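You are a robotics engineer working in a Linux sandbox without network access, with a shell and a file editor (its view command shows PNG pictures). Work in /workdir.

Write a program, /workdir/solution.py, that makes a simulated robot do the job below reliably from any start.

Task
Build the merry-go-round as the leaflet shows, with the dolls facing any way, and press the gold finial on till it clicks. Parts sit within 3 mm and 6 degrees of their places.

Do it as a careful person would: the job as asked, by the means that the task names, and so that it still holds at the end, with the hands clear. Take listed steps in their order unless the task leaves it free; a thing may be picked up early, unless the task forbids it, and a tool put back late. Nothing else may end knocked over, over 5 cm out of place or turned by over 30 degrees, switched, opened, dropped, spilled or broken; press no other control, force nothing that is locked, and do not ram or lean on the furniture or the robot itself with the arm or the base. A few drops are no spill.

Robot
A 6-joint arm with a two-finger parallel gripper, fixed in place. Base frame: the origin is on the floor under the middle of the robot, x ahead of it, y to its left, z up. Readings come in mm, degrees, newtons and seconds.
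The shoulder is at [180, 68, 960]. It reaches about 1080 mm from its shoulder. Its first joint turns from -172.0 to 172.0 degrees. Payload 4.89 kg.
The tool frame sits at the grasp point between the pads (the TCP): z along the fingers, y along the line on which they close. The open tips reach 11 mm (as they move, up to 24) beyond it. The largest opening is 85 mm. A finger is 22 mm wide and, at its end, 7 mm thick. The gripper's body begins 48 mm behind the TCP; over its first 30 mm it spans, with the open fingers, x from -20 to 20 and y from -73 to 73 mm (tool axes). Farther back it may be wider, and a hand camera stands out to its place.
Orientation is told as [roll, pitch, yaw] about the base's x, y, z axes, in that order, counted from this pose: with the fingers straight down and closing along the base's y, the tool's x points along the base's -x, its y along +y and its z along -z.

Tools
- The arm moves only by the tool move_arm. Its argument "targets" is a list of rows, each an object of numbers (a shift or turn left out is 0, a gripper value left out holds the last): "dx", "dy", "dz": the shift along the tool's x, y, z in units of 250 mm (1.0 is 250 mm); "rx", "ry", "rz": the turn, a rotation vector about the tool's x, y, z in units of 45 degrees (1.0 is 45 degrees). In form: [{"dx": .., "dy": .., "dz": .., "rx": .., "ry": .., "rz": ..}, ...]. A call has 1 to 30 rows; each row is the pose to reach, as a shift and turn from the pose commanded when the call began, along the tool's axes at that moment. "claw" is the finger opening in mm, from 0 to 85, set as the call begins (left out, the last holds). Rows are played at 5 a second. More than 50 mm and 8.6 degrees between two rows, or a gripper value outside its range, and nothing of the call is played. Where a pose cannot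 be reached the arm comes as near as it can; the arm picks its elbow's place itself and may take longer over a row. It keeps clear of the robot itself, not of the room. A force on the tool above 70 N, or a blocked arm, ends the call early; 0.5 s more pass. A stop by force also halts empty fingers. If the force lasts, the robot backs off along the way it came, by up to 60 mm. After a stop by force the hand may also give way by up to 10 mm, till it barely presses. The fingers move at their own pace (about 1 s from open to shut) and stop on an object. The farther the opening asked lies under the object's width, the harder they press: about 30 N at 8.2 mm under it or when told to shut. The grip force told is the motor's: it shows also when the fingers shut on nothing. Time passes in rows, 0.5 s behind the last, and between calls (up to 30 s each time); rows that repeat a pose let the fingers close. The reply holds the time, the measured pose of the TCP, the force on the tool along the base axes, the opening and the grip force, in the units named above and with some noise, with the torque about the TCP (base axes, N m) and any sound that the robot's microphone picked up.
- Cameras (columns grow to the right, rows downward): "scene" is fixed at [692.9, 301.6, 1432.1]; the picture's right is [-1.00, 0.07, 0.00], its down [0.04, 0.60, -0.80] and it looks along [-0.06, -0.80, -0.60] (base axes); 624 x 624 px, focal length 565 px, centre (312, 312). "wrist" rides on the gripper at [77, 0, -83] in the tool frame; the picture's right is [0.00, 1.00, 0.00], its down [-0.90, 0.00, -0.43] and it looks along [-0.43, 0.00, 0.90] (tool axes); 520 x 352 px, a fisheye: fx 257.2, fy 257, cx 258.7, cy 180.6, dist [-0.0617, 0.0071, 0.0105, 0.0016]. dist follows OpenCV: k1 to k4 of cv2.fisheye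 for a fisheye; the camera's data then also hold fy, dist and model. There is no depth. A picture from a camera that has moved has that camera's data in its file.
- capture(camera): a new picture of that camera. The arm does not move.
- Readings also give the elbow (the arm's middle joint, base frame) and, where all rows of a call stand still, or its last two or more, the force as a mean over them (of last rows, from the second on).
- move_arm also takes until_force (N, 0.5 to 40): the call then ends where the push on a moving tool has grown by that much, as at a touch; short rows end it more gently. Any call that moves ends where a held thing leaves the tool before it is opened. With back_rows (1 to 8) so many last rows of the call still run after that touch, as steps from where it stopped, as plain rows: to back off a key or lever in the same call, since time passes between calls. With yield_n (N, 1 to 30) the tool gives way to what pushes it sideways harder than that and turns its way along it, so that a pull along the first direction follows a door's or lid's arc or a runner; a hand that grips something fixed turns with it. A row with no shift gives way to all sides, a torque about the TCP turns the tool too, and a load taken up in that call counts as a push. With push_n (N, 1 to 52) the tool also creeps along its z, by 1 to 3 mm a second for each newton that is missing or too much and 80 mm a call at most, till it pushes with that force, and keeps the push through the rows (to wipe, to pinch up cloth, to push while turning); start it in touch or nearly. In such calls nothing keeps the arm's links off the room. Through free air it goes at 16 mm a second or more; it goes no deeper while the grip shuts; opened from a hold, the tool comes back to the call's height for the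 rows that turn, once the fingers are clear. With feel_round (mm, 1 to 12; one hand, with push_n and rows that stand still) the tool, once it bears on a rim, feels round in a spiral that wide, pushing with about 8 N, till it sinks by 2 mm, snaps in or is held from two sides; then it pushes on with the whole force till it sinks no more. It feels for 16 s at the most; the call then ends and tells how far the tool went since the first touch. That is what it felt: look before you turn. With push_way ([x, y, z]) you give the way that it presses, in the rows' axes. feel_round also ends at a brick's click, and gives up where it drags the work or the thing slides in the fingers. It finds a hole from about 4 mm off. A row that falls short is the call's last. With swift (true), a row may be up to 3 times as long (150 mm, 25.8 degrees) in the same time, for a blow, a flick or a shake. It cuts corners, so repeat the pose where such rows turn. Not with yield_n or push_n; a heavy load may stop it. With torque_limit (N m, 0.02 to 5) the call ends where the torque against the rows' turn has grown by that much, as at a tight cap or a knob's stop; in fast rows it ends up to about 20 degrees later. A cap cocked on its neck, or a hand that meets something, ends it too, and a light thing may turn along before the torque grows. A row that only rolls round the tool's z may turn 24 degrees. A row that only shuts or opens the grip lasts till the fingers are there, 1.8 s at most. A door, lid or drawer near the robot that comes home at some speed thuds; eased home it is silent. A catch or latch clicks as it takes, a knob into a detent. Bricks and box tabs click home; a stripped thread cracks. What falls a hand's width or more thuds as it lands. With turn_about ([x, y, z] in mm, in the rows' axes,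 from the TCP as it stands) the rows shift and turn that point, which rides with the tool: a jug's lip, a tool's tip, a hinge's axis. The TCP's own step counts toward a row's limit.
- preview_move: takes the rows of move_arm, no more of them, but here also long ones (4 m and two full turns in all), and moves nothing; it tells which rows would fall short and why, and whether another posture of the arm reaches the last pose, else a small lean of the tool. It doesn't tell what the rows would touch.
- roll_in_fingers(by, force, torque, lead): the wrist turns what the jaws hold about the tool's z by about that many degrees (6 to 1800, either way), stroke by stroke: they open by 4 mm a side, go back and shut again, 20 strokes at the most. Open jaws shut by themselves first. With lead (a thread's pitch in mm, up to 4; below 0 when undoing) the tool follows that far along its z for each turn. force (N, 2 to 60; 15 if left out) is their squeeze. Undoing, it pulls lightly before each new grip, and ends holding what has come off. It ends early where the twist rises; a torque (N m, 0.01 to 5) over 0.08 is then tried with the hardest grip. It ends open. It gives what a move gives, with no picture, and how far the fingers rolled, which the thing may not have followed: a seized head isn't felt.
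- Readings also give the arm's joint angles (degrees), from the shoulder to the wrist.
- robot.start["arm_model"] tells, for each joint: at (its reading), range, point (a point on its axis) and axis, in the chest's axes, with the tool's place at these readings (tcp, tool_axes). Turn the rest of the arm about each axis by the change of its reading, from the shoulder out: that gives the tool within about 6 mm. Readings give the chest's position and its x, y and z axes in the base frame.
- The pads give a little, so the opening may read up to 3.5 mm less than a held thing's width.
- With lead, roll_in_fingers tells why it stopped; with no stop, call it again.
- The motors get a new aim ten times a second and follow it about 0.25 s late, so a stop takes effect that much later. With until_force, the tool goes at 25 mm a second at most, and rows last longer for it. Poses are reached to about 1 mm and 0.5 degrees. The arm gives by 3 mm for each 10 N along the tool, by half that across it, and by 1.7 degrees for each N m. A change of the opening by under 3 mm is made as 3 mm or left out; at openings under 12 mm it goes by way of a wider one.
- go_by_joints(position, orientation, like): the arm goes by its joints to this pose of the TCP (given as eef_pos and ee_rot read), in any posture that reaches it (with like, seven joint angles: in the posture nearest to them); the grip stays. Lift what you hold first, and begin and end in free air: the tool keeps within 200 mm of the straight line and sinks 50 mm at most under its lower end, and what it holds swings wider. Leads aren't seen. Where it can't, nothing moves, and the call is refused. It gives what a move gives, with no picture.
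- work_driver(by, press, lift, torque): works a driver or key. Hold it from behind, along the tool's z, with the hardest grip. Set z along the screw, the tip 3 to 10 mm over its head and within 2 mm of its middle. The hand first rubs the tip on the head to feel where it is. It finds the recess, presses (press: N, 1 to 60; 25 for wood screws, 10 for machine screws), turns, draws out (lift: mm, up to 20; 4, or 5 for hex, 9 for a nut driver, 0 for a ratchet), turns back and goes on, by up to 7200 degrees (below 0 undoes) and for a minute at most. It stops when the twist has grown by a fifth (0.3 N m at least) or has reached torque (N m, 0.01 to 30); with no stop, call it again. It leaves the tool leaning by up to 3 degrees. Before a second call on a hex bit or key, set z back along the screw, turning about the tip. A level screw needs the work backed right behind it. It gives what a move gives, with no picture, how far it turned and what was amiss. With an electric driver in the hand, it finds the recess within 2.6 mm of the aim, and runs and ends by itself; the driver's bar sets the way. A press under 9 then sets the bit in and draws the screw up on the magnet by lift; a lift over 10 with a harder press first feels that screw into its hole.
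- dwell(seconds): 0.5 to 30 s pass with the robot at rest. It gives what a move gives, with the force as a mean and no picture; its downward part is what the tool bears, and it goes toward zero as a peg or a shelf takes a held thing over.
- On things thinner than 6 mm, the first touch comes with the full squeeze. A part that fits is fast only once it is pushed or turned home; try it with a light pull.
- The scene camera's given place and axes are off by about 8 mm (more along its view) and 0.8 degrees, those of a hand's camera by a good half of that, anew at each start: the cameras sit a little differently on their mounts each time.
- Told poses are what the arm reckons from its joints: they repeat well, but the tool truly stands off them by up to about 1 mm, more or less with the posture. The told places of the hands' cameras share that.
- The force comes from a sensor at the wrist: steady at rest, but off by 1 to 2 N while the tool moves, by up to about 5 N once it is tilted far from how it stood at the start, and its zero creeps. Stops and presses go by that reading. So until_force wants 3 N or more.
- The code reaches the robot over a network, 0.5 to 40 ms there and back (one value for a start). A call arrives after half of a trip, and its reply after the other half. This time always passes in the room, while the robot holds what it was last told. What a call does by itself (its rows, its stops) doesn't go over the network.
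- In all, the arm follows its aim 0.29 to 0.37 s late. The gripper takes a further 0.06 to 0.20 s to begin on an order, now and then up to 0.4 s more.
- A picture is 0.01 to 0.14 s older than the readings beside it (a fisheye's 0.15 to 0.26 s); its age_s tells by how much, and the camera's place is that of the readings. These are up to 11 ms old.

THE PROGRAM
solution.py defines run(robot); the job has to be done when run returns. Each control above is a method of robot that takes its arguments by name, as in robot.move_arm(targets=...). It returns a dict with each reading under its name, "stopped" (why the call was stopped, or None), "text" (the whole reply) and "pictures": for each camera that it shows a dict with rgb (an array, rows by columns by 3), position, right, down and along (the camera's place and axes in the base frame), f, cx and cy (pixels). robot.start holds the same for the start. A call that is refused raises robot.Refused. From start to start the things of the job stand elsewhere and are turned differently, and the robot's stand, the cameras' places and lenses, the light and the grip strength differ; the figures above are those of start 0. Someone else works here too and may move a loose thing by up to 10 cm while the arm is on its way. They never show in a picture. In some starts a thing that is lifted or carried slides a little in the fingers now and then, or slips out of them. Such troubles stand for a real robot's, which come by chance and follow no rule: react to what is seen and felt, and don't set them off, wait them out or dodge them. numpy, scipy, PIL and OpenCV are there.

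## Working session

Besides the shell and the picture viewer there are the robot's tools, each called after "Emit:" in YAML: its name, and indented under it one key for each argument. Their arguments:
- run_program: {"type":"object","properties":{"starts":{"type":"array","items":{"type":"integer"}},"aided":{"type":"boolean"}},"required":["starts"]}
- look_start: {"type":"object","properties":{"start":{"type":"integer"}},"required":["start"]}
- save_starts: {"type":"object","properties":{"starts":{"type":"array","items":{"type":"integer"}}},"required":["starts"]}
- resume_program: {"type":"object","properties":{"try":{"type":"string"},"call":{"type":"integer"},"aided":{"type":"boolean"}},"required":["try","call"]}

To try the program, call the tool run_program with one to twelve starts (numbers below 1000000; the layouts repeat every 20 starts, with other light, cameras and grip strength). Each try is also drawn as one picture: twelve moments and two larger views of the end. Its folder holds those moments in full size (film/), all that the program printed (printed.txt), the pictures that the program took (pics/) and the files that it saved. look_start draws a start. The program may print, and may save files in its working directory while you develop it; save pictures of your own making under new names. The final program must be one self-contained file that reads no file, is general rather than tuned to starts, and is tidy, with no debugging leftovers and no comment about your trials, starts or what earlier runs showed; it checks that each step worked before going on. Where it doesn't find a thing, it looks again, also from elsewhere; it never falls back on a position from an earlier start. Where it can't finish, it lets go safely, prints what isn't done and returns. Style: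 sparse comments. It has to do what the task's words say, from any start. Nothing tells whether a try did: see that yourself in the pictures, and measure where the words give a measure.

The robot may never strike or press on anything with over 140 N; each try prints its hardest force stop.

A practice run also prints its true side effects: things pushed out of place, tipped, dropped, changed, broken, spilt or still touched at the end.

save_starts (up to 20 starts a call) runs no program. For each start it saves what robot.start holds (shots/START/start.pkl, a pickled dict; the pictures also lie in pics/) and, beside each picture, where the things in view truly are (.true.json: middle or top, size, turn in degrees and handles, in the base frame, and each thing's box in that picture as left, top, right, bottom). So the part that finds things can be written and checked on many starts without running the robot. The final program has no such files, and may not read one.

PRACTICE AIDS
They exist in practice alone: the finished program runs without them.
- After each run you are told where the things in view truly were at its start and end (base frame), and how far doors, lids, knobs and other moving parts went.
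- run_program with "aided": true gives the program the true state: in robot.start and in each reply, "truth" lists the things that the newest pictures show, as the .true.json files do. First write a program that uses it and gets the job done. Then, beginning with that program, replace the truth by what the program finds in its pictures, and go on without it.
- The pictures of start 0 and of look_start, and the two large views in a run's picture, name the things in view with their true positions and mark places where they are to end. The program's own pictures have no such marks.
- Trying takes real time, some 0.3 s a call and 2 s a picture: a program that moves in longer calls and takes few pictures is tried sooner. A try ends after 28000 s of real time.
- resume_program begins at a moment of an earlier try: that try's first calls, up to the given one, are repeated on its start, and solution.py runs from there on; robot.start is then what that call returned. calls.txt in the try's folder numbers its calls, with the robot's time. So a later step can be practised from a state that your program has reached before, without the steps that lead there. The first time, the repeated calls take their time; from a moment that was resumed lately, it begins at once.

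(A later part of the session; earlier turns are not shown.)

```bash
cd /workdir; cat src/f_room.py src/g_find.py src/h_arm.py
```

```text
# ---------------------------------------------------------------- the things round the parts

LEAFLET = np.array([427.0, 306.0])


def leaflet_points(board, x, flat):
    axes = board.axes @ rot(UP * x[2]) @ rot([-x[3], 0, 0])
    return board.world([x[0], x[1], -BOARD_THICK]) + flat[..., :1] * axes[:, 0] + flat[..., 1:] * axes[:, 2]


def find_leaflet(views, board):
    """The leaflet's place along and behind the board, its turn and its tilt."""
    width, height = LEAFLET
    edge = np.array([(a * width, h, 0, s) for h, s in ((0, -1), (height, 1)) for a in np.linspace(-0.47, 0.47, 24)]
                    + [(s * width / 2, a * height, s, 0) for s in (-1, 1) for a in np.linspace(0.04, 0.96, 18)])

    def misfit(x, margin):
        offsets = np.array([0.3, 0.65, 1.0, -0.3, -0.65, -1.0])[:, None, None] * margin
        points, total = leaflet_points(board, x, edge[:, :2] + offsets * edge[:, 2:]), 0.0
        for view in views:
            uv = view.project(points)
            paper = view.sample(view.colour("paper"), uv)
            total += ((paper[:3] - paper[3:]) * view.shows(uv).all(0)).mean()
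        return total

    guesses = [(u, v, yaw, 33) for u in range(-200, 201, 40) for v in range(190, 320, 30) for yaw in range(-24, 25, 12)]
    x = np.array(min(guesses, key=lambda guess: misfit(guess, 35)), float)
    for margin in (24, 10):
        start = x + np.vstack([np.zeros(4), np.diag([4, 4, 1, 1]) * margin / 8])
        x = minimize(misfit, x, (margin,), method="Nelder-Mead", options=dict(initial_simplex=start, xatol=0.5, fatol=1e-3)).x
    return x


def leaflet_posts(board, x):
    flat = np.stack(np.meshgrid(np.linspace(-0.5, 0.5, 22), np.linspace(0.03, 1, 15)), -1).reshape(-1, 2) * LEAFLET
    points = leaflet_points(board, x - [0, 0, 0, 3], flat)
    back = leaflet_points(board, x + [0, 0, 0, 12], flat[-22:])
    back[:, 2] = points[-1, 2]
    return np.array([(px, py, 15.0, pz) for px, py, pz in np.vstack([points, back])])


def cloth_posts(views, board):
    u, v = np.meshgrid(np.arange(-760.0, 761, 20), np.arange(-300.0, 421, 20))
    points = board.world(np.stack([u, v, 0 * u + 15], -1))
    pink, weight = votes(views, "pink", points)
    patch = ndi.binary_opening((pink > 0.4) & (weight > 0.2) & (board.inset(points) < 0), np.ones((2, 2)))
    depth = ndi.distance_transform_edt(patch)[patch]
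    return np.c_[points[patch][:, :2], np.full(len(depth), 22.0), board.z + np.minimum(35 + 30 * depth, 100)]


def posts_of(part):
    """Upright cylinders (x, y, radius, top) that cover a part."""
    posts = []
    tilt = np.hypot(*part.axis[:2])
    for _, outline in part.shape.pieces:
        radii, heights = np.array(outline, float).T
        levels = np.linspace(heights[0], heights[-1], 2 + int(np.ptp(radii) / 6 + np.ptp(heights) * tilt / 6))
        for low, high in zip(levels, levels[1:]):
            radius = np.interp(np.linspace(low, high, 4), heights, radii).max()
            top = max(part.at(low)[2], part.at(high)[2]) + radius * tilt
            posts.append((*part.at((low + high) / 2)[:2], np.hypot(radius, tilt * (high - low) / 2), top))
    return np.array(posts)


def rack_posts(poles):
    """The bar that a row of poles stands in."""
    feet = np.array([pole.p for pole in poles])
    middle = feet.mean(0)
    along = np.linalg.svd(feet - middle)[2][0]
    half = np.abs((feet - middle) @ along).max() + 12
    return np.array([(*(middle + s * along)[:2], 18.0, middle[2] + RACK_HEIGHT) for s in np.linspace(-half, half, 13)])


RACK_HEIGHT = 18.0


# ---------------------------------------------------------------- finding parts

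KIT = {"plinth": 1, "canopy": 1, "deck": 1, "red tub": 2, "blue tub": 2, "column": 1, "green doll": 2,
       "yellow doll": 2, "finial": 1, "collar": 1, "ring": 1, "pole": 4}
CONVINCING, CERTAIN = 0.4, 0.7


class Ground:
    """What a part can rest on: the table, the board and the flat tops of the big parts."""

    def __init__(self, board, parts=()):
        self.board = board
        self.tops = [(part.p, part.shape.radius, part.at(part.shape.pieces[0][1][-1][1])[2])
                     for part in parts if part.kind in ("plinth", "deck")]

    def level(self, points):
        z = self.board.floor(points)
        for centre, radius, top in self.tops:
            z = np.where(np.linalg.norm(points[..., :2] - centre[:2], axis=-1) < radius, np.maximum(z, top), z)
        return z

    def settle(self, part):
        skin = part.world(np.vstack(part.shape.skins))
        return replace(part, p=part.p + UP * (self.level(skin) - skin[:, 2]).max())

    def prior(self, part):
        """The pose in which a part of this stance would rest here."""
        middle, size = part.middle, max(part.shape.radius, part.shape.height / 2)
        uneven = np.ptp(self.level(middle + size * np.array([heading(a) for a in range(0, 360, 45)]))) > 1
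        if part.stance == "lying":
            axis, slack = unit(part.axis * [1, 1, 0]), 10.0 if uneven or part.kind == "finial" else 2.0
            frame, spread = np.array([axis, np.cross(UP, axis), UP]).T, (10, 10, 1.5, 1, slack, 25)
        elif part.stance == "leaning":
            axis, frame, spread = self.leaning_axis(middle, part.shape.radius), np.eye(3), (10, 10, 1.5, 4, 4, 10)
        else:
            axis, frame, spread = UP, np.eye(3), (10, 10, 0.6, 0.6, 0.6, 10)
        R = swing(part.axis, axis) @ part.R
        likely = replace(part, p=middle - axis * part.shape.height / 2, R=R)
        if part.stance == "upright":
            return replace(likely, p=np.r_[likely.p[:2], self.level(likely.p * [1, 1, 0])]), frame, np.array(spread)
        height = self.settle(part).middle[2] - middle[2]
        return replace(likely, p=likely.p + UP * height), frame, np.array(spread)

    def leaning_axis(self, middle, radius):
        local = self.board.local(middle)[:2]
        beyond = np.abs(local) - BOARD_HALF
        side = beyond.argmax()
        tilt = np.arctan2(BOARD_THICK, max(beyond[side] - 3, 0) + 0.93 * radius)
        return UP * np.cos(tilt) + self.board.axes[:, side] * np.sign(local[side]) * np.sin(tilt)


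def guesses_at(kind, spot, lying, ground):
    shape = SHAPES[kind]

    def guess(axis, stance):
        return ground.settle(Part(kind, spot - axis * shape.height / 2, swing(UP, axis), stance=stance))

    if lying:
        return [guess(heading(a), "lying") for a in np.arange(0, 180 if shape.reversible else 360, 20 if kind == "pole" else 30)]
    inset = ground.board.inset(spot)
    found = []
    if not -shape.radius + 4 < inset < -4:
        found.append(Part(kind, np.r_[spot[:2], ground.level(spot)], np.eye(3), sunk=RACK_HEIGHT * (kind == "pole")))
    if -shape.radius - 8 < inset < 4:
        found.append(guess(ground.leaning_axis(spot, shape.radius), "leaning"))
    return found


def spots_of(kind, lying, views, ground, cells, free):
    """The places where the views agree best on a part's colour."""
    shape = SHAPES[kind]
    body = shape.pieces[0][1][-1][1]
    heights = [shape.radius] if lying else [0.8 * body] if body < 30 else np.array([0.3, 0.6, 0.95]) * body
    colour = "red" if kind == "canopy" else shape.colour
    cells = cells * [1, 1, 0] + ground.level(cells)[..., None] * UP
    layers = [votes(views, colour, cells + UP * height) for height in heights]
    share = np.float32(np.mean([mean * ramp(weight, 0.05, 0.3) for mean, weight in layers], axis=0))
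    step = np.linalg.norm((cells[0, 1] - cells[0, 0])[:2])
    extent = max(shape.radius, shape.height / 2) if lying else shape.radius
    span = np.arange(-int(extent / step) - 3, int(extent / step) + 4) * step
    distance = np.hypot(span, span[:, None])
    disc = ramp(distance, shape.radius + step / 2, shape.radius - step / 2)
    border = (distance > extent + step / 2) * (distance <= span[-1])
    match = cv2.filter2D(share, -1, np.float32(disc / disc.sum() - 0.8 * border / border.sum()))
    if lying:
        match = ndi.gaussian_filter(match, shape.height / 8 / step)
    match *= free
    peaks = np.argwhere((match == ndi.maximum_filter(match, 2 * int(max(shape.radius, 12) / step) + 1)) & (match > 0.1))
    return [(match[i, j], cells[i, j], lying) for i, j in peaks]


def fit_loose(part, views, ground, others, reaches=(8, 6, 4, 3, 2)):
    if part.shape.radius > 30:
        part = refine(part, views, ground.prior, (20, 14, 8), others)
    if part.shape.marks and part.stance != "lying":
        part = read_turn(part, views)
    part = refine(part, views, ground.prior, reaches, others)
    tilt = 90 - abs(90 - angle_between(part.axis, UP))
    stance = "upright" if tilt < 5 else "leaning" if tilt < 55 and part.stance == "leaning" else "lying"
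    if stance != part.stance:
        part = refine(replace(part, stance=stance), views, ground.prior, reaches[-3:], others)
    return part


def showing(views, point, count=4):
    seen = [view for view in views if view.shows(view.project(point[None]))[0]]
    return sorted(seen, key=lambda view: np.linalg.norm(view.p - point))[:count]


def in_sight(view, part, others):
    """Whether a view shows most of a part, near enough to judge by."""
    points = part.world(np.vstack(part.shape.skins))[::3]
    shown = view.shows(view.project(points))
    for other in others:
        if np.linalg.norm(other.middle - view.p) < np.linalg.norm(part.middle - view.p) and other.at(other.shape.height)[2] > part.middle[2]:
            flat, hulls = outlines(other, view.p)
            for hull, _ in hulls:
                shown &= ~inside(hull, flat(points))
    return shown.mean() > 0.8 and np.linalg.norm(part.middle - view.p) < 420


def overlap(a, b):
    """Whether two parts claim the same room."""
    if min(a.shape.radius, b.shape.radius) < 30 < max(a.shape.radius, b.shape.radius):
        big, small = (a, b) if a.shape.radius > 30 else (b, a)
        return big.kind == "canopy" and apart(big.p, small.middle) < big.shape.radius + 3
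    lines = [np.array([part.at(h) for h in np.linspace(0.15, 0.85, 7) * part.shape.height]) for part in (a, b)]
    return np.linalg.norm(lines[0][:, None] - lines[1], axis=-1).min() < 0.75 * (a.shape.radius + b.shape.radius)


def find_parts(wanted, views, board, known, blocked, centre=None, reach=160.0):
    """Finds up to wanted[kind] parts beside the known ones, on the whole table or round a centre."""
    half = BOARD_HALF + 130 if centre is None else np.array([reach, reach])
    u, v = np.meshgrid(np.arange(-half[0], half[0], 3.0), np.arange(-half[1], half[1], 3.0))
    cells = np.stack([u, v, 0 * u], -1) @ board.axes.T + (board.centre if centre is None else centre)
    green = votes(views, "table", cells * [1, 1, 0] + (board.z - BOARD_THICK) * UP)[0]
    on_table = ndi.gaussian_filter(np.maximum(green, board.inset(cells) > 0), 8) > 0.35
    found = []
    for group in (("plinth", "canopy", "deck"), ("red tub", "blue tub", "collar", "green doll"), ("column", "yellow doll", "finial"), ("ring", "pole")):
        others = list(known) + found
        ground = Ground(board, others if group[0] != "plinth" else ())
        free = on_table.copy()
        for x, y, radius, _ in np.vstack([blocked] + [posts_of(part) for part in others if part.kind not in ("plinth", "deck")]):
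            free &= (cells[..., 0] - x) ** 2 + (cells[..., 1] - y) ** 2 > radius ** 2
        fits = []
        for kind in (kind for kind in group if wanted[kind] > 0):
            stances = (False,) if SHAPES[kind].radius > 1.2 * SHAPES[kind].height else (False, True)
            spots = [spot for lying in stances for spot in spots_of(kind, lying, views, ground, cells, free)]
            tries = 0
            for _, spot, lying in sorted(spots, key=lambda entry: -entry[0]):
                sure = [fit for fit in fits if fit.score > CERTAIN]
                if tries > 9 + wanted[kind] or sum(fit.kind == kind for fit in sure) >= wanted[kind]:
                    break
                if not any(apart(fit.middle, spot) < max(fit.shape.radius + 5, 14) for fit in sure):
                    near, tries = showing(views, spot + 10 * UP), tries + 1
                    rough = [refine(guess, near[:2], ground.prior, (9, 5), others) for guess in guesses_at(kind, spot, lying, ground)]
                    rough = sorted(rough, key=lambda fit: -fit.score)[:2]
                    fine = [fit_loose(guess, near, ground, others) for guess in rough]
                    fits += sorted(fine, key=lambda fit: -fit.score)[:1]
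        for fit in sorted(fits, key=lambda fit: -fit.score):
            missing = wanted[fit.kind] > sum(part.kind == fit.kind for part in found)
            if missing and fit.score > CONVINCING and not any(overlap(fit, part) for part in list(known) + found):
                found.append(fit)
    return found


# ---------------------------------------------------------------- the arm

WRIST_BACK, LINK_RADIUS = 242.0, 58.0


def yaw_of(R):
    return np.degrees(np.arctan2(-R[..., 0, 1], R[..., 1, 1]))


class Chain:
    """The arm's joints: which poses it reaches, and where its links are then."""

    def __init__(self, start):
        model = start["arm_model"]
        origin, axes = np.array(start["chest position"]), np.array(start["chest axes"]).T
        used = np.linalg.norm(model["axis"], axis=1) > 0.5
        self.rest, self.limits = np.array(model["at"])[used], np.array(model["range"])[used]
        self.points = np.array(model["point"])[used] @ axes.T + origin
        self.axes = unit(np.array(model["axis"])[used]) @ axes.T
        self.tcp, self.tool = axes @ model["tcp"] + origin, axes @ np.array(model["tool_axes"]).T

    def forward(self, q):
        R, t = np.tile(np.eye(3), (len(q), 1, 1)), np.zeros((len(q), 3))
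        points, axes = [], []
        for j in range(6):
            points.append(R @ self.points[j] + t)
            axes.append(R @ self.axes[j])
            turn = rot(axes[j] * (q[:, j:j + 1] - self.rest[j]))
            R, t = turn @ R, np.einsum("nij,nj->ni", turn, t - points[j]) + points[j]
        return R @ self.tcp + t, R @ self.tool, np.stack(points, 1), np.stack(axes, 1)

    def solve(self, poses):
        """For each pose: the joint angles, the degrees left to the nearest limit (below 0 if out of reach), the links."""
        p, R = np.array([pose[0] for pose in poses]), np.array([pose[1] for pose in poses])
        q = np.tile(self.rest, (len(p), 1))
        swivel = wrap(bearing((p - WRIST_BACK * R[:, :, 2] - self.points[0]).T) - bearing(self.tcp - self.points[0]))
        q[:, 0] += swivel
        q[:, 5] += swivel - yaw_of(R) + yaw_of(self.tool)
        for _ in range(14):
            at, turned, points, axes = self.forward(q)
            error = np.c_[(p - at) / 300, np.radians(turn_of(R @ turned.transpose(0, 2, 1)))]
            J = np.concatenate([np.cross(axes, at[:, None] - points) / 300, axes], 2)
            step = np.degrees(np.linalg.solve(J @ J.transpose(0, 2, 1) + 1e-4 * np.eye(6), J @ error[..., None])[..., 0])
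            q += step / np.maximum(1, np.abs(step).max(1, keepdims=True) / 25)
            q[:, 2] = np.maximum(q[:, 2], 4)
        q[:, 5] = wrap(q[:, 5])
        spare = np.minimum(q - self.limits[:, 0], self.limits[:, 1] - q).min(1)
        spare = np.minimum(spare, 78 - np.abs(np.abs(q[:, 4]) - 90)) - 8
        wrist = p - WRIST_BACK * R[:, :, 2]
        spare = np.minimum(spare, (np.linalg.norm((wrist - self.points[0])[:, :2], axis=1) - 270) / 3)
        forearm = [points[:, 3] + share * (points[:, 2] - points[:, 3]) for share in (0, 0.15, 0.3, 0.5)]
        links = np.stack([wrist, (wrist + points[:, 4]) / 2, points[:, 4], (points[:, 4] + points[:, 3]) / 2] + forearm, 1)
        return q, np.where(np.linalg.norm(error, axis=1) < 0.004, spare, -1.0), links

    def ceiling(self, pose):
        """How high the tool can rise straight from a pose."""
        rises = np.arange(0.0, 400, 15)
        spare = self.solve([(pose[0] + UP * rise, pose[1]) for rise in rises])[1]
        return pose[0][2] + rises[np.argmax(np.r_[spare[1:], -1] <= 0)]


class Arm:
    """Plays poses as rows and keeps the pose last commanded."""

    def __init__(self, robot):
        self.robot, self.chain, self.heard = robot, Chain(robot.start), ""
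        self.read(robot.start)
        self.aim = self.pose

    def read(self, reply):
        self.heard += str(reply.get("heard", ""))
        self.reply, self.gap, self.force = reply, reply["finger_gap"], np.array(reply["contact_force"], float)
        self.pose = (np.array(reply["eef_pos"], float), Rotation.from_euler("xyz", reply["ee_rot"], degrees=True).as_matrix() @ DOWNWARD)

    def play(self, poses, **options):
        """Returns why the motion was stopped, or None."""
        for first in range(0, len(poses), 30):
            p0, R0 = self.aim
            rows = [dict(zip(("dx", "dy", "dz", "rx", "ry", "rz"), np.r_[R0.T @ (p - p0) / 250, turn_of(R0.T @ R) / 45].tolist()))
                    for p, R in poses[first:first + 30]]
            try:
                self.read(self.robot.move_arm(targets=rows, **options))
            except self.robot.Refused as refusal:
                raise Trouble(f"the arm refused a move: {refusal}")
            self.aim = poses[first:first + 30][-1]
            stopped = self.reply["stopped"]
            if stopped or np.linalg.norm(self.aim[0] - self.pose[0]) > 4 or "push_n" in options or "yield_n" in options:
                self.aim = self.pose
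            if stopped:
                return stopped
        return None

    def go(self, poses, **options):
        stopped = self.play(poses, **options)
        if stopped:
            raise Trouble(f"a move was {stopped}")

    def line(self, p, R=None, step=40.0):
        """Poses on the straight way to a near pose."""
        p0, R0 = self.aim
        turn = np.zeros(3) if R is None else turn_of(R @ R0.T)
        count = 1 + int(max(np.linalg.norm(p - p0) / step, np.linalg.norm(turn) / 8))
        return [(p0 + (p - p0) * share, rot(turn * share) @ R0) for share in np.arange(1, count + 1) / count]

    def shift(self, by, step=40.0, **options):
        return self.play(self.line(self.aim[0] + by, step=step), **options)

    def set_claw(self, opening):
        self.play([self.aim], claw=float(np.clip(opening, 0, 85)))
        for _ in range(3):
            before = self.gap
            self.play([self.aim])
            if abs(self.gap - before) < 0.3:
                break

    def sweep(self, start, end, level=False):
        """Poses from start to end, turned the way that the last joint allows.

        With level, the lean turns along with the yaw, which keeps a held part level; without, the wrist goes straighter.
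        """
        (p0, R0), (p1, R1) = start, end
        q = self.chain.solve([start, end])[0]
        leans = [turn_of(swing(-UP, R[:, 2])) for R in (R0, R1)]
        yaws = [yaw_of(rot(-lean) @ R) for lean, R in zip(leans, (R0, R1))]
        rolled = (q[1, 0] - q[1, 5]) - (q[0, 0] - q[0, 5])
        yaw = rolled + wrap(yaws[1] - yaws[0] - rolled)
        change = rot(-UP * yaw * level) @ leans[1] - leans[0]
        count = 1 + int(max(np.linalg.norm(p1 - p0) / 42, np.hypot(yaw, np.linalg.norm(change)) / 7.5))
        while True:
            poses = [(p0 + (p1 - p0) * t, rot(rot(UP * yaw * t * level) @ (leans[0] + change * t)) @ attitude(yaws[0] + yaw * t))
                     for t in np.linspace(0, 1, count + 1)]
            if max(np.linalg.norm(turn_of(a[1].T @ b[1])) for a, b in zip(poses, poses[1:])) < 8.2:
                return poses
            count += 1


def subdivided(poses, count):
    return [(p + (q - p) * share, rot(turn_of(S @ R.T) * share) @ R)
            for (p, R), (q, S) in zip(poses, poses[1:]) for share in np.arange(count) / count] + poses[-1:]


def distance_to(points, posts, board):
    """How near points come to the posts or the floor."""
    nearest = (points[:, 2] - board.floor(points)).min()
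    low, high = points.min(0), points.max(0)
    posts = posts[(posts[:, 3] > low[2] - 30) & (np.maximum(low[:2] - posts[:, :2], posts[:, :2] - high[:2]).max(1) < posts[:, 2] + 30 + LINK_RADIUS)]
    if len(posts):
        points = points[points[:, 2] < posts[:, 3].max() + 30]
        side = np.hypot(points[:, :1] - posts[:, 0], points[:, 1:2] - posts[:, 1]) - posts[:, 2]
        nearest = min(nearest, np.hypot(side.clip(0), (points[:, 2:] - posts[:, 3]).clip(0)).min())
    return nearest


def gap_beside(points, posts, board):
    """The sideways room that points have; none if they touch the floor."""
    if (points[:, 2] - board.floor(points)).min() < 0.4:
        return -1.0
    posts = posts[(posts[:, 3] > points[:, 2].min() - 0.4) & (np.linalg.norm(posts[:, :2] - points[0, :2], axis=1) < posts[:, 2] + 130)]
    side = np.hypot(points[:, :1] - posts[:, 0], points[:, 1:2] - posts[:, 1]) - posts[:, 2]
    return np.where(points[:, 2:] < posts[:, 3] + 0.4, side, 30.0).min(initial=30.0)


def body_room(pose, body, links, posts, board):
    return min(distance_to(body @ pose[1].T + pose[0], posts, board), distance_to(links - UP * LINK_RADIUS, posts + [0, 0, LINK_RADIUS, 0], board) + 4)
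```

```bash
cd /workdir; cat src/i_grip.py src/j_cell.py
```

```text
# ---------------------------------------------------------------- choosing grips

LIFT = 72.0


@dataclass
class Hold:
    """How a kind is gripped: on this radius between two heights, the pads no lower than lowest, by leans in order of liking."""
    radius: float
    zone: tuple
    lowest: float
    leans: tuple


ANY_LEAN = (0, 15, -15, 30, 45, -30, 56, -40, -50, 64)
SLIM_LEAN = (0, 15, -15, -30, 58, 24, -40, 66, -50, 50, 40)
LYING_LEAN = (90, 70, 110, 55, 125, 40, 140)
HOLDS = {
    "ring": Hold(20, (1, 8), 1.0, (54, 58, -40)),
    "deck": Hold(15, (17, 32), 17.2, (50, 55, -40)),
    "column": Hold(15, (15, 50), 12, (58, 52, 64, -40, 45, -50)),
    "red tub": Hold(20, (9, 22), 9, ANY_LEAN),
    "blue tub": Hold(20, (9, 22), 9, ANY_LEAN),
    "yellow doll": Hold(11, (13, 25), 13, SLIM_LEAN),
    "green doll": Hold(11, (13, 25), 13, SLIM_LEAN),
    "pole": Hold(5, (35, 65), 35, SLIM_LEAN),
    "canopy": Hold(16, (38, 50), 38.2, ANY_LEAN),
    "collar": Hold(13.7, (1, 10), 1.0, ANY_LEAN),
    "finial": Hold(13.2, (8, 15), 0.0, (72, 64, 78, 55, 45, -45, -55)),
}


@dataclass
class Grip:
    """A planned grip: the tool's pose, the opening to come with, the part in the tool's frame and the last joint's angle."""
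    pose: tuple
    opening: float
    held: Part
    roll: float
    cost: float


def seat_in_pads(kind, lean, down, drop):
    """Where the part's foot lies in the tool's frame; the pads end at most drop under the zone's middle, along down."""
    hold = HOLDS[kind]
    tip, axis = tip_reach(2 * hold.radius), attitude(0, lean)[2]
    middle = np.mean(hold.zone)
    x, z = np.meshgrid(np.arange(-16, 16.1, 0.5), np.arange(tip - 30, tip + 4, 0.5))
    spots = np.stack([x.ravel(), 0 * x.ravel(), z.ravel()], 1)
    corners = np.array([[-11, 0, tip], [11, 0, tip]])[:, None] - spots
    allowed = ((corners @ -axis).max(0) <= middle - hold.lowest) & ((corners @ down).max(0) <= drop)
    line = spots[:, None] + (np.linspace(*hold.zone, 15) - middle)[:, None] * axis
    depth = np.minimum(11 - np.abs(line[..., 0]), np.minimum(tip - line[..., 2], line[..., 2] - tip + 36))
    merit = np.sqrt(depth.clip(0, 9)).mean(1) * allowed
    return (spots[merit.argmax()] - middle * axis, merit.max()) if merit.max() > 0.5 else (None, 0.0)


def tool_for(held, goal):
    R = goal.R @ held.R.T
    return goal.p - R @ held.p, R


def squared(held):
    """A held part, spun about its axis till its y lies along the pads' line."""
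    x = unit(np.cross([0, 1, 0], held.axis))
    return replace(held, R=np.array([x, np.cross(held.axis, x), held.axis]).T)


def turned(part, step):
    turns = [rot(UP * turn) for turn in np.arange(0, 360, step)]
    return [replace(part, p=part.middle + R @ (part.p - part.middle), R=R @ part.R) for R in turns]


def rate(chain, poses, helds, lift, rooms, posts, board):
    """Grips for those poses where the hand fits with one of these rooms round the part, and can rise by lift."""
    width = 2 * HOLDS[helds[0].kind].radius
    angles, spares, links = chain.solve(poses)
    above = chain.solve([(p + UP * lift, R) for p, R in poses])[1]
    spares = np.where(above > 0, np.minimum(spares, above + 5), -1)
    grips = []
    for i in np.flatnonzero(spares > 0):
        options = []
        for opening in width + np.array(rooms):
            fingers, body = hand_points(opening, width)
            beside = gap_beside(fingers @ poses[i][1].T + poses[i][0], posts, board)
            room = body_room(poses[i], body, links[i], posts, board) if beside > 1.5 else 0.0
            if room > 3.5:
                cost = 30 * np.exp(-beside / 3) + 30 * np.exp(-room / 6) + 8 * np.exp(-spares[i] / 8) + 0.3 * (width + rooms[0] - opening)
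                options.append(Grip(poses[i], opening, helds[i], angles[i, 5], cost))
                if beside > (opening - width) / 2 - 2:
                    break
        grips += sorted(options, key=lambda grip: grip.cost)[:1]
    return grips


def picks_of(chain, part, lean, posts, ground):
    """The ways to take a part by one lean between the tool and the part's axis."""
    hold, shape = HOLDS[part.kind], part.shape
    ends = [part] + [replace(part, p=part.at(shape.height), R=part.R @ rot([180, 0, 0]))] * shape.reversible
    poses, helds, extras = [], [], []
    for end in ends:
        lying = part.stance == "lying"
        if lying:
            frame = rot(UP * bearing(end.axis)) @ rot([0, angle_between(end.axis, UP), 0])
            spins = [side + roll for side in (0, 180) for roll in (0, -15, 15, -30, 30)]
        elif shape.period:
            frame, spins = end.R, shape.marks[4] + np.arange(0, 360, 30)
        else:
            frame, spins = swing(UP, end.axis), np.arange(0, 360, 10)
        for spin in spins:
            R = frame @ rot(UP * spin) @ attitude(0, lean)
            if R[2, 2] < -0.3:
                centre = end.at(np.mean(hold.zone))
                sides = centre + np.outer([-1, 1], R[:, 1]) * (hold.radius + 7)
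                drop = (sides[:, 2] - np.maximum(ground.level(sides), ground.level(centre) if lying else -np.inf)).min() - 1.0
                foot, merit = seat_in_pads(part.kind, lean, -R[2], drop)
                if foot is not None:
                    poses.append((end.p - R @ foot, R))
                    held = replace(end.within(*poses[-1]), sunk=0.0)
                    helds.append(held if shape.period and not lying else squared(held))
                    extras.append(25 * abs(R[2, 1]) + 3 * (3 - merit))
    grips = rate(chain, poses, helds, LIFT, (18, 10), posts, ground.board) if poses else []
    return [replace(grip, cost=grip.cost + extras[helds.index(grip.held)]) for grip in grips]


def places_for(chain, held, goals, posts, board):
    """The ways to set a held part down in one of these poses."""
    lift = max(board.z + AXLE_TOP + 20 - goals[0].p[2], 50)
    return rate(chain, [tool_for(held, goal) for goal in goals], [held] * len(goals), lift, (7,), posts, board)


def plan_grip(arm, part, goals, leans, posts_now, posts_then, ground):
    """The best way to take a part such that it can be set down in one of the goals, or None."""
    best = None
    for rank, lean in enumerate(leans):
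        if best and best.cost < 2.0 * rank + 4:
            break
        picks = [replace(grip, cost=grip.cost + 2.0 * rank + np.linalg.norm(turn_of(grip.pose[1] @ arm.aim[1].T)) / 30)
                 for grip in picks_of(arm.chain, part, lean, posts_now, ground)]
        known = {}
        for grip in sorted(picks, key=lambda grip: grip.cost)[:10]:
            if best and best.cost < grip.cost:
                break
            key = (*grip.held.p.round(1), *grip.held.R[:, 0].round(2))
            if key not in known:
                known[key] = places_for(arm.chain, grip.held, goals, posts_then, ground.board)
            total = grip.cost + min((place.cost + abs(place.roll - grip.roll) / 60 for place in known[key]), default=np.inf)
            if total < (best.cost if best else np.inf):
                best = replace(grip, cost=total)
    return best


# ---------------------------------------------------------------- looking and moving

# Camera places (u, v, height) over the board with the tool's yaw from the board's and its lean.
SURVEY = ((-330, -90, 312, 90, 10), (-170, -60, 332, 0, 30), (0, -130, 342, 90, 0), (0, -20, 330, 90, -15),
          (170, -60, 332, 180, 30), (330, -90, 312, 90, 10), (250, -50, 292, 35, -15))


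class Cell:
    """The robot with what it knows of the table."""

    def __init__(self, robot):
        self.robot, self.arm = robot, Arm(robot)
        wrist, (p, R) = View(robot.start["pictures"]["wrist"]), self.arm.pose
        self.camera = (R.T @ (wrist.told_p - p), R.T @ wrist.told_R)
        self.mount, self.grey, self.board = np.zeros(6), np.full(3, 110.0), None
        self.loose, self.built, self.held = [], [], None
        self.fixtures = self.rack = np.zeros((0, 4))

    def look(self):
        picture = self.robot.capture(camera="wrist")["pictures"]["wrist"]
        told = View(picture)
        R = told.told_R @ self.camera[1].T
        view = View(picture, self.mount, (told.told_p - R @ self.camera[0], R), self.arm.gap)
        view.balance(self.board, self.grey)
        self.grey = view.grey
        return view

    def others(self, part=None):
        return [other for other in self.loose + self.built if other is not part]

    def posts(self, without=(), extra=()):
        parts = [part for part in self.others() + list(extra) if part not in without]
        return np.vstack([self.fixtures, self.rack] + [posts_of(part) for part in parts])

    def ground(self, part=None):
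        return Ground(self.board, self.others(part))

    def blanket(self, height):
        return np.array([[*self.board.centre[:2], 900.0, self.board.z + height]])

    def route(self, pose, opening):
        """The poses across that join the way up from here with the way down to a pose, clear of everything."""
        arm = self.arm
        posts = np.vstack([self.posts(), self.blanket(50 if apart(arm.aim[0], pose[0]) > 40 else -20)])
        fingers, body = hand_points(round(opening), round(min(opening, arm.gap)))
        between = [self.held.world(skin)[::2] for skin in self.held.shape.skins] if self.held else [fingers[::6] * [1, 0.5, 1], fingers[::6] * [1, 0, 1]]
        cloud = np.vstack([fingers[::3], body[::2]] + between)

        def free(poses):
            for dense in (poses, subdivided(poses, 4)):
                _, spare, links = arm.chain.solve(dense)
                needed = 6.0 if len(poses) < 3 else 10.0
                if spare[1:].min() < -0.9 or any(body_room(step, cloud, link, posts, self.board) < needed for step, link in zip(dense, links)):
                    return False
            return True

        def join(start, end, rises):
            for heights in rises:
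                ends = [(np.r_[p[:2], max(p[2], height)], R) for (p, R), height in zip((start, end), heights)]
                for level in (True, False) if self.held else (False,):
                    across = arm.sweep(*ends, level)
                    if free(across):
                        return across
            return None

        ceilings = [arm.chain.ceiling(end) for end in (arm.aim, pose)]
        heights = np.arange(min(arm.aim[0][2], pose[0][2], self.board.z + 330), self.board.z + 340, 18)
        across = join(arm.aim, pose, [np.minimum(height, ceilings) for height in heights])
        if across:
            return across
        outward = unit(((arm.aim[0] + pose[0]) / 2 - arm.chain.points[0]) * [1, 1, 0])
        for out, height, lean in ((640, 250, 0), (700, 300, 20), (560, 330, 0)):
            for yaw in (yaw_of(arm.aim[1]), yaw_of(pose[1]), bearing(outward)):
                via = (np.r_[(arm.chain.points[0] + outward * out)[:2], self.board.z + height], rot(np.cross(outward, UP) * lean) @ attitude(yaw))
                first = join(arm.aim, via, [(min(height, ceilings[0]), 0) for height in heights[::2]])
                second = first and join(via, pose, [(0, min(height, ceilings[1])) for height in heights[::2]])
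                if second:
                    return first + second
        raise Trouble("there is no free way to the next pose")

    def travel(self, pose, claw=None):
        arm = self.arm
        options = {} if claw is None else {"claw": claw}
        top, *across = self.route(pose, max(arm.gap, claw or 0))
        if top[0][2] > arm.aim[0][2] + 0.5:
            arm.go(arm.line(top[0], step=35))
        if across[-1][0][2] > pose[0][2] + 0.5:
            arm.go(across, **options)
            across, options = arm.line(*pose, step=30), {}
        arm.go(across + [pose] * 2, **options)

    def room_at(self, pose):
        """The room round the wide open hand; none where it can't get."""
        _, spare, links = self.arm.chain.solve([pose])
        return body_room(pose, np.vstack(hand_points(85, 0))[::2], links[0], self.posts(), self.board) if spare[0] > 0 else 0.0

    def look_from(self, eye, yaw, lean):
        R = attitude(yaw, lean)
        self.travel((eye - R @ self.camera[0], R), None if self.held else 85)
        return self.look()

    def look_at(self, point, earlier=(), distance=270.0):
        """A view of a point from a new side."""
        options = []
        for yaw in range(0, 360, 30):
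            for lean in (0, -12, 50):
                R = attitude(yaw, lean)
                eye = point - distance * (R @ self.camera[1])[:, 2]
                novelty = min([angle_between(eye - point, view.p - point) for view in earlier] + [40])
                options.append((np.linalg.norm(turn_of(R @ self.arm.aim[1].T)) - 12 * novelty, (eye - R @ self.camera[0], R), (eye, yaw, lean)))
        options.sort(key=lambda option: option[0])
        for _, pose, place in options:
            if self.room_at(pose) > 20:
                return self.look_from(*place)
        raise Trouble("there is no place to look from")

    def overview(self):
        return [self.look_from(self.board.world([u, v, height]), self.board.yaw + yaw, lean) for u, v, height, yaw, lean in SURVEY]

    def free_spots(self, radius, near, without=()):
        """Places on the board with this much room round them, the nearest first."""
        u, v = np.meshgrid(np.arange(-380.0, 381, 10), np.arange(-130.0, 111, 10))
        spots, posts = self.board.world(np.stack([u, v, 0 * u], -1).reshape(-1, 3)), self.posts(without)
        room = np.minimum((np.linalg.norm(spots[:, None, :2] - posts[:, :2], axis=-1) - posts[:, 2]).min(1), self.board.inset(spots) + 25)
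        return spots[np.argsort(np.linalg.norm(spots - near, axis=1) + 30 * (radius - room).clip(0))]

    def touch_board(self):
        """The board's height as the shut fingertips feel it, or None."""
        arm = self.arm
        spot = self.free_spots(45, self.board.world([0, -100, 0]))[0]
        self.travel((spot + UP * (tip_reach(0) + 62), attitude(self.board.yaw + 90)), claw=0)
        touched = arm.shift(-52 * UP, step=5, until_force=6) or arm.shift(-18 * UP, step=1.5, until_force=4)
        height = arm.pose[0][2] - tip_reach(0)
        arm.shift(60 * UP)
        return height if touched and abs(height - self.board.z) < 4 else None

    def survey(self):
        """Finds the board, the hand camera's mounting, the things to keep clear of and the parts."""
        scene = View(self.robot.start["pictures"]["scene"])
        for shift in ([0, 0, 60], [0, 120, 0], None):
            self.board = board_in_scene(scene)
            if self.board:
                break
            if shift is None:
                raise Stuck("the project board is not to be seen")
            self.arm.shift(np.array(shift, float))
            scene = View(self.robot.capture(camera="scene")["pictures"]["scene"])
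        for _ in range(3):
            self.fixtures = self.blanket(AXLE_TOP + 5)
            views = self.overview()
            mount, self.board, agreeing, error = calibrate(views, self.board)
            say("calibration", agreeing, error, self.board.x)
            if agreeing > 300 and error < 0.45:
                break
        else:
            raise Stuck("the board's grid is not to be seen")
        for view in views + [scene]:
            view.balance(self.board, self.grey)
        self.fixtures = np.vstack([leaflet_posts(self.board, find_leaflet(views + [scene], self.board)), cloth_posts(views, self.board)])
        self.loose = find_parts(KIT, views, self.board, [], self.fixtures)
        self.note_rack()
        height = self.touch_board()
        self.mount, self.board, _, _ = calibrate(views, self.board, height)
        say("board", self.board.x, "felt", height); say("mount", self.mount)
        self.loose = [self.refit(part, views) for part in self.loose]

    def note_rack(self):
        poles = [part for part in self.loose if part.sunk and part.score > CONVINCING]
        if len(poles) == KIT["pole"] or (poles and not len(self.rack)):
            self.rack = rack_posts(poles)

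    def refit(self, part, views, reaches=(8, 6, 4, 3, 2)):
        return fit_loose(part, showing(views, part.middle), self.ground(part), self.others(part), reaches)

    def missing(self):
        """How many parts of each kind are not known for sure to be somewhere."""
        known = self.built + [part for part in self.loose if part.score > CONVINCING] + [self.held] * bool(self.held)
        return {kind: count - sum(part.kind == kind for part in known) for kind, count in KIT.items()}

    def take_stock(self, views, centre=None, reach=170.0, wanted=None):
        """Checks the loose parts that the views show and finds those that are missing, round a centre or anywhere."""
        for i, part in enumerate(self.loose):
            near = [view for view in views if part is wanted or in_sight(view, part, self.others(part))]
            if near and (centre is None or apart(part.middle, centre) < reach):
                fit = self.refit(part, near)
                say("   stock", part.kind, part.p, "->", fit.p, round(fit.score, 2))
                if fit.score > CONVINCING:
                    self.loose[i] = fit
                elif fit.score < 0.25 or part is wanted:
                    self.loose[i] = replace(part, score=0.0)
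        if any(count > 0 for count in self.missing().values()):
            sure = self.built + [part for part in self.loose if part.score > CONVINCING]
            for part in find_parts(self.missing(), views, self.board, sure, self.fixtures, centre, reach):
                doubted = [old for old in self.loose if old.kind == part.kind and old.score <= CONVINCING]
                if doubted:
                    self.loose.remove(min(doubted, key=lambda old: apart(old.p, part.p)))
                self.loose.append(part)
                say("   found", part.kind, part.stance, part.p, round(part.score, 2))
            self.note_rack()

    def search(self, kind, centre):
        """Looks for the missing parts of a kind, first round a place and then all over the table."""
        views = []
        for _ in range(3 if centre is not None else 0):
            views.append(self.look_at(np.r_[centre[:2], self.board.z], views))
            self.take_stock(views, centre, 220)
            if self.missing()[kind] <= 0:
                return
        self.take_stock(views + self.overview())
        for u, v in ((-300, 170), (300, 170), (0, 130), (-430, 0), (430, 0), (-250, -200), (250, -200), (0, -200)):
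            if self.missing()[kind] <= 0:
                return
            spot, views = self.board.world([u, v, 0]), []
            for _ in range(2):
                views.append(self.look_at(spot, views, 300))
            self.take_stock(views, spot, 220)
```

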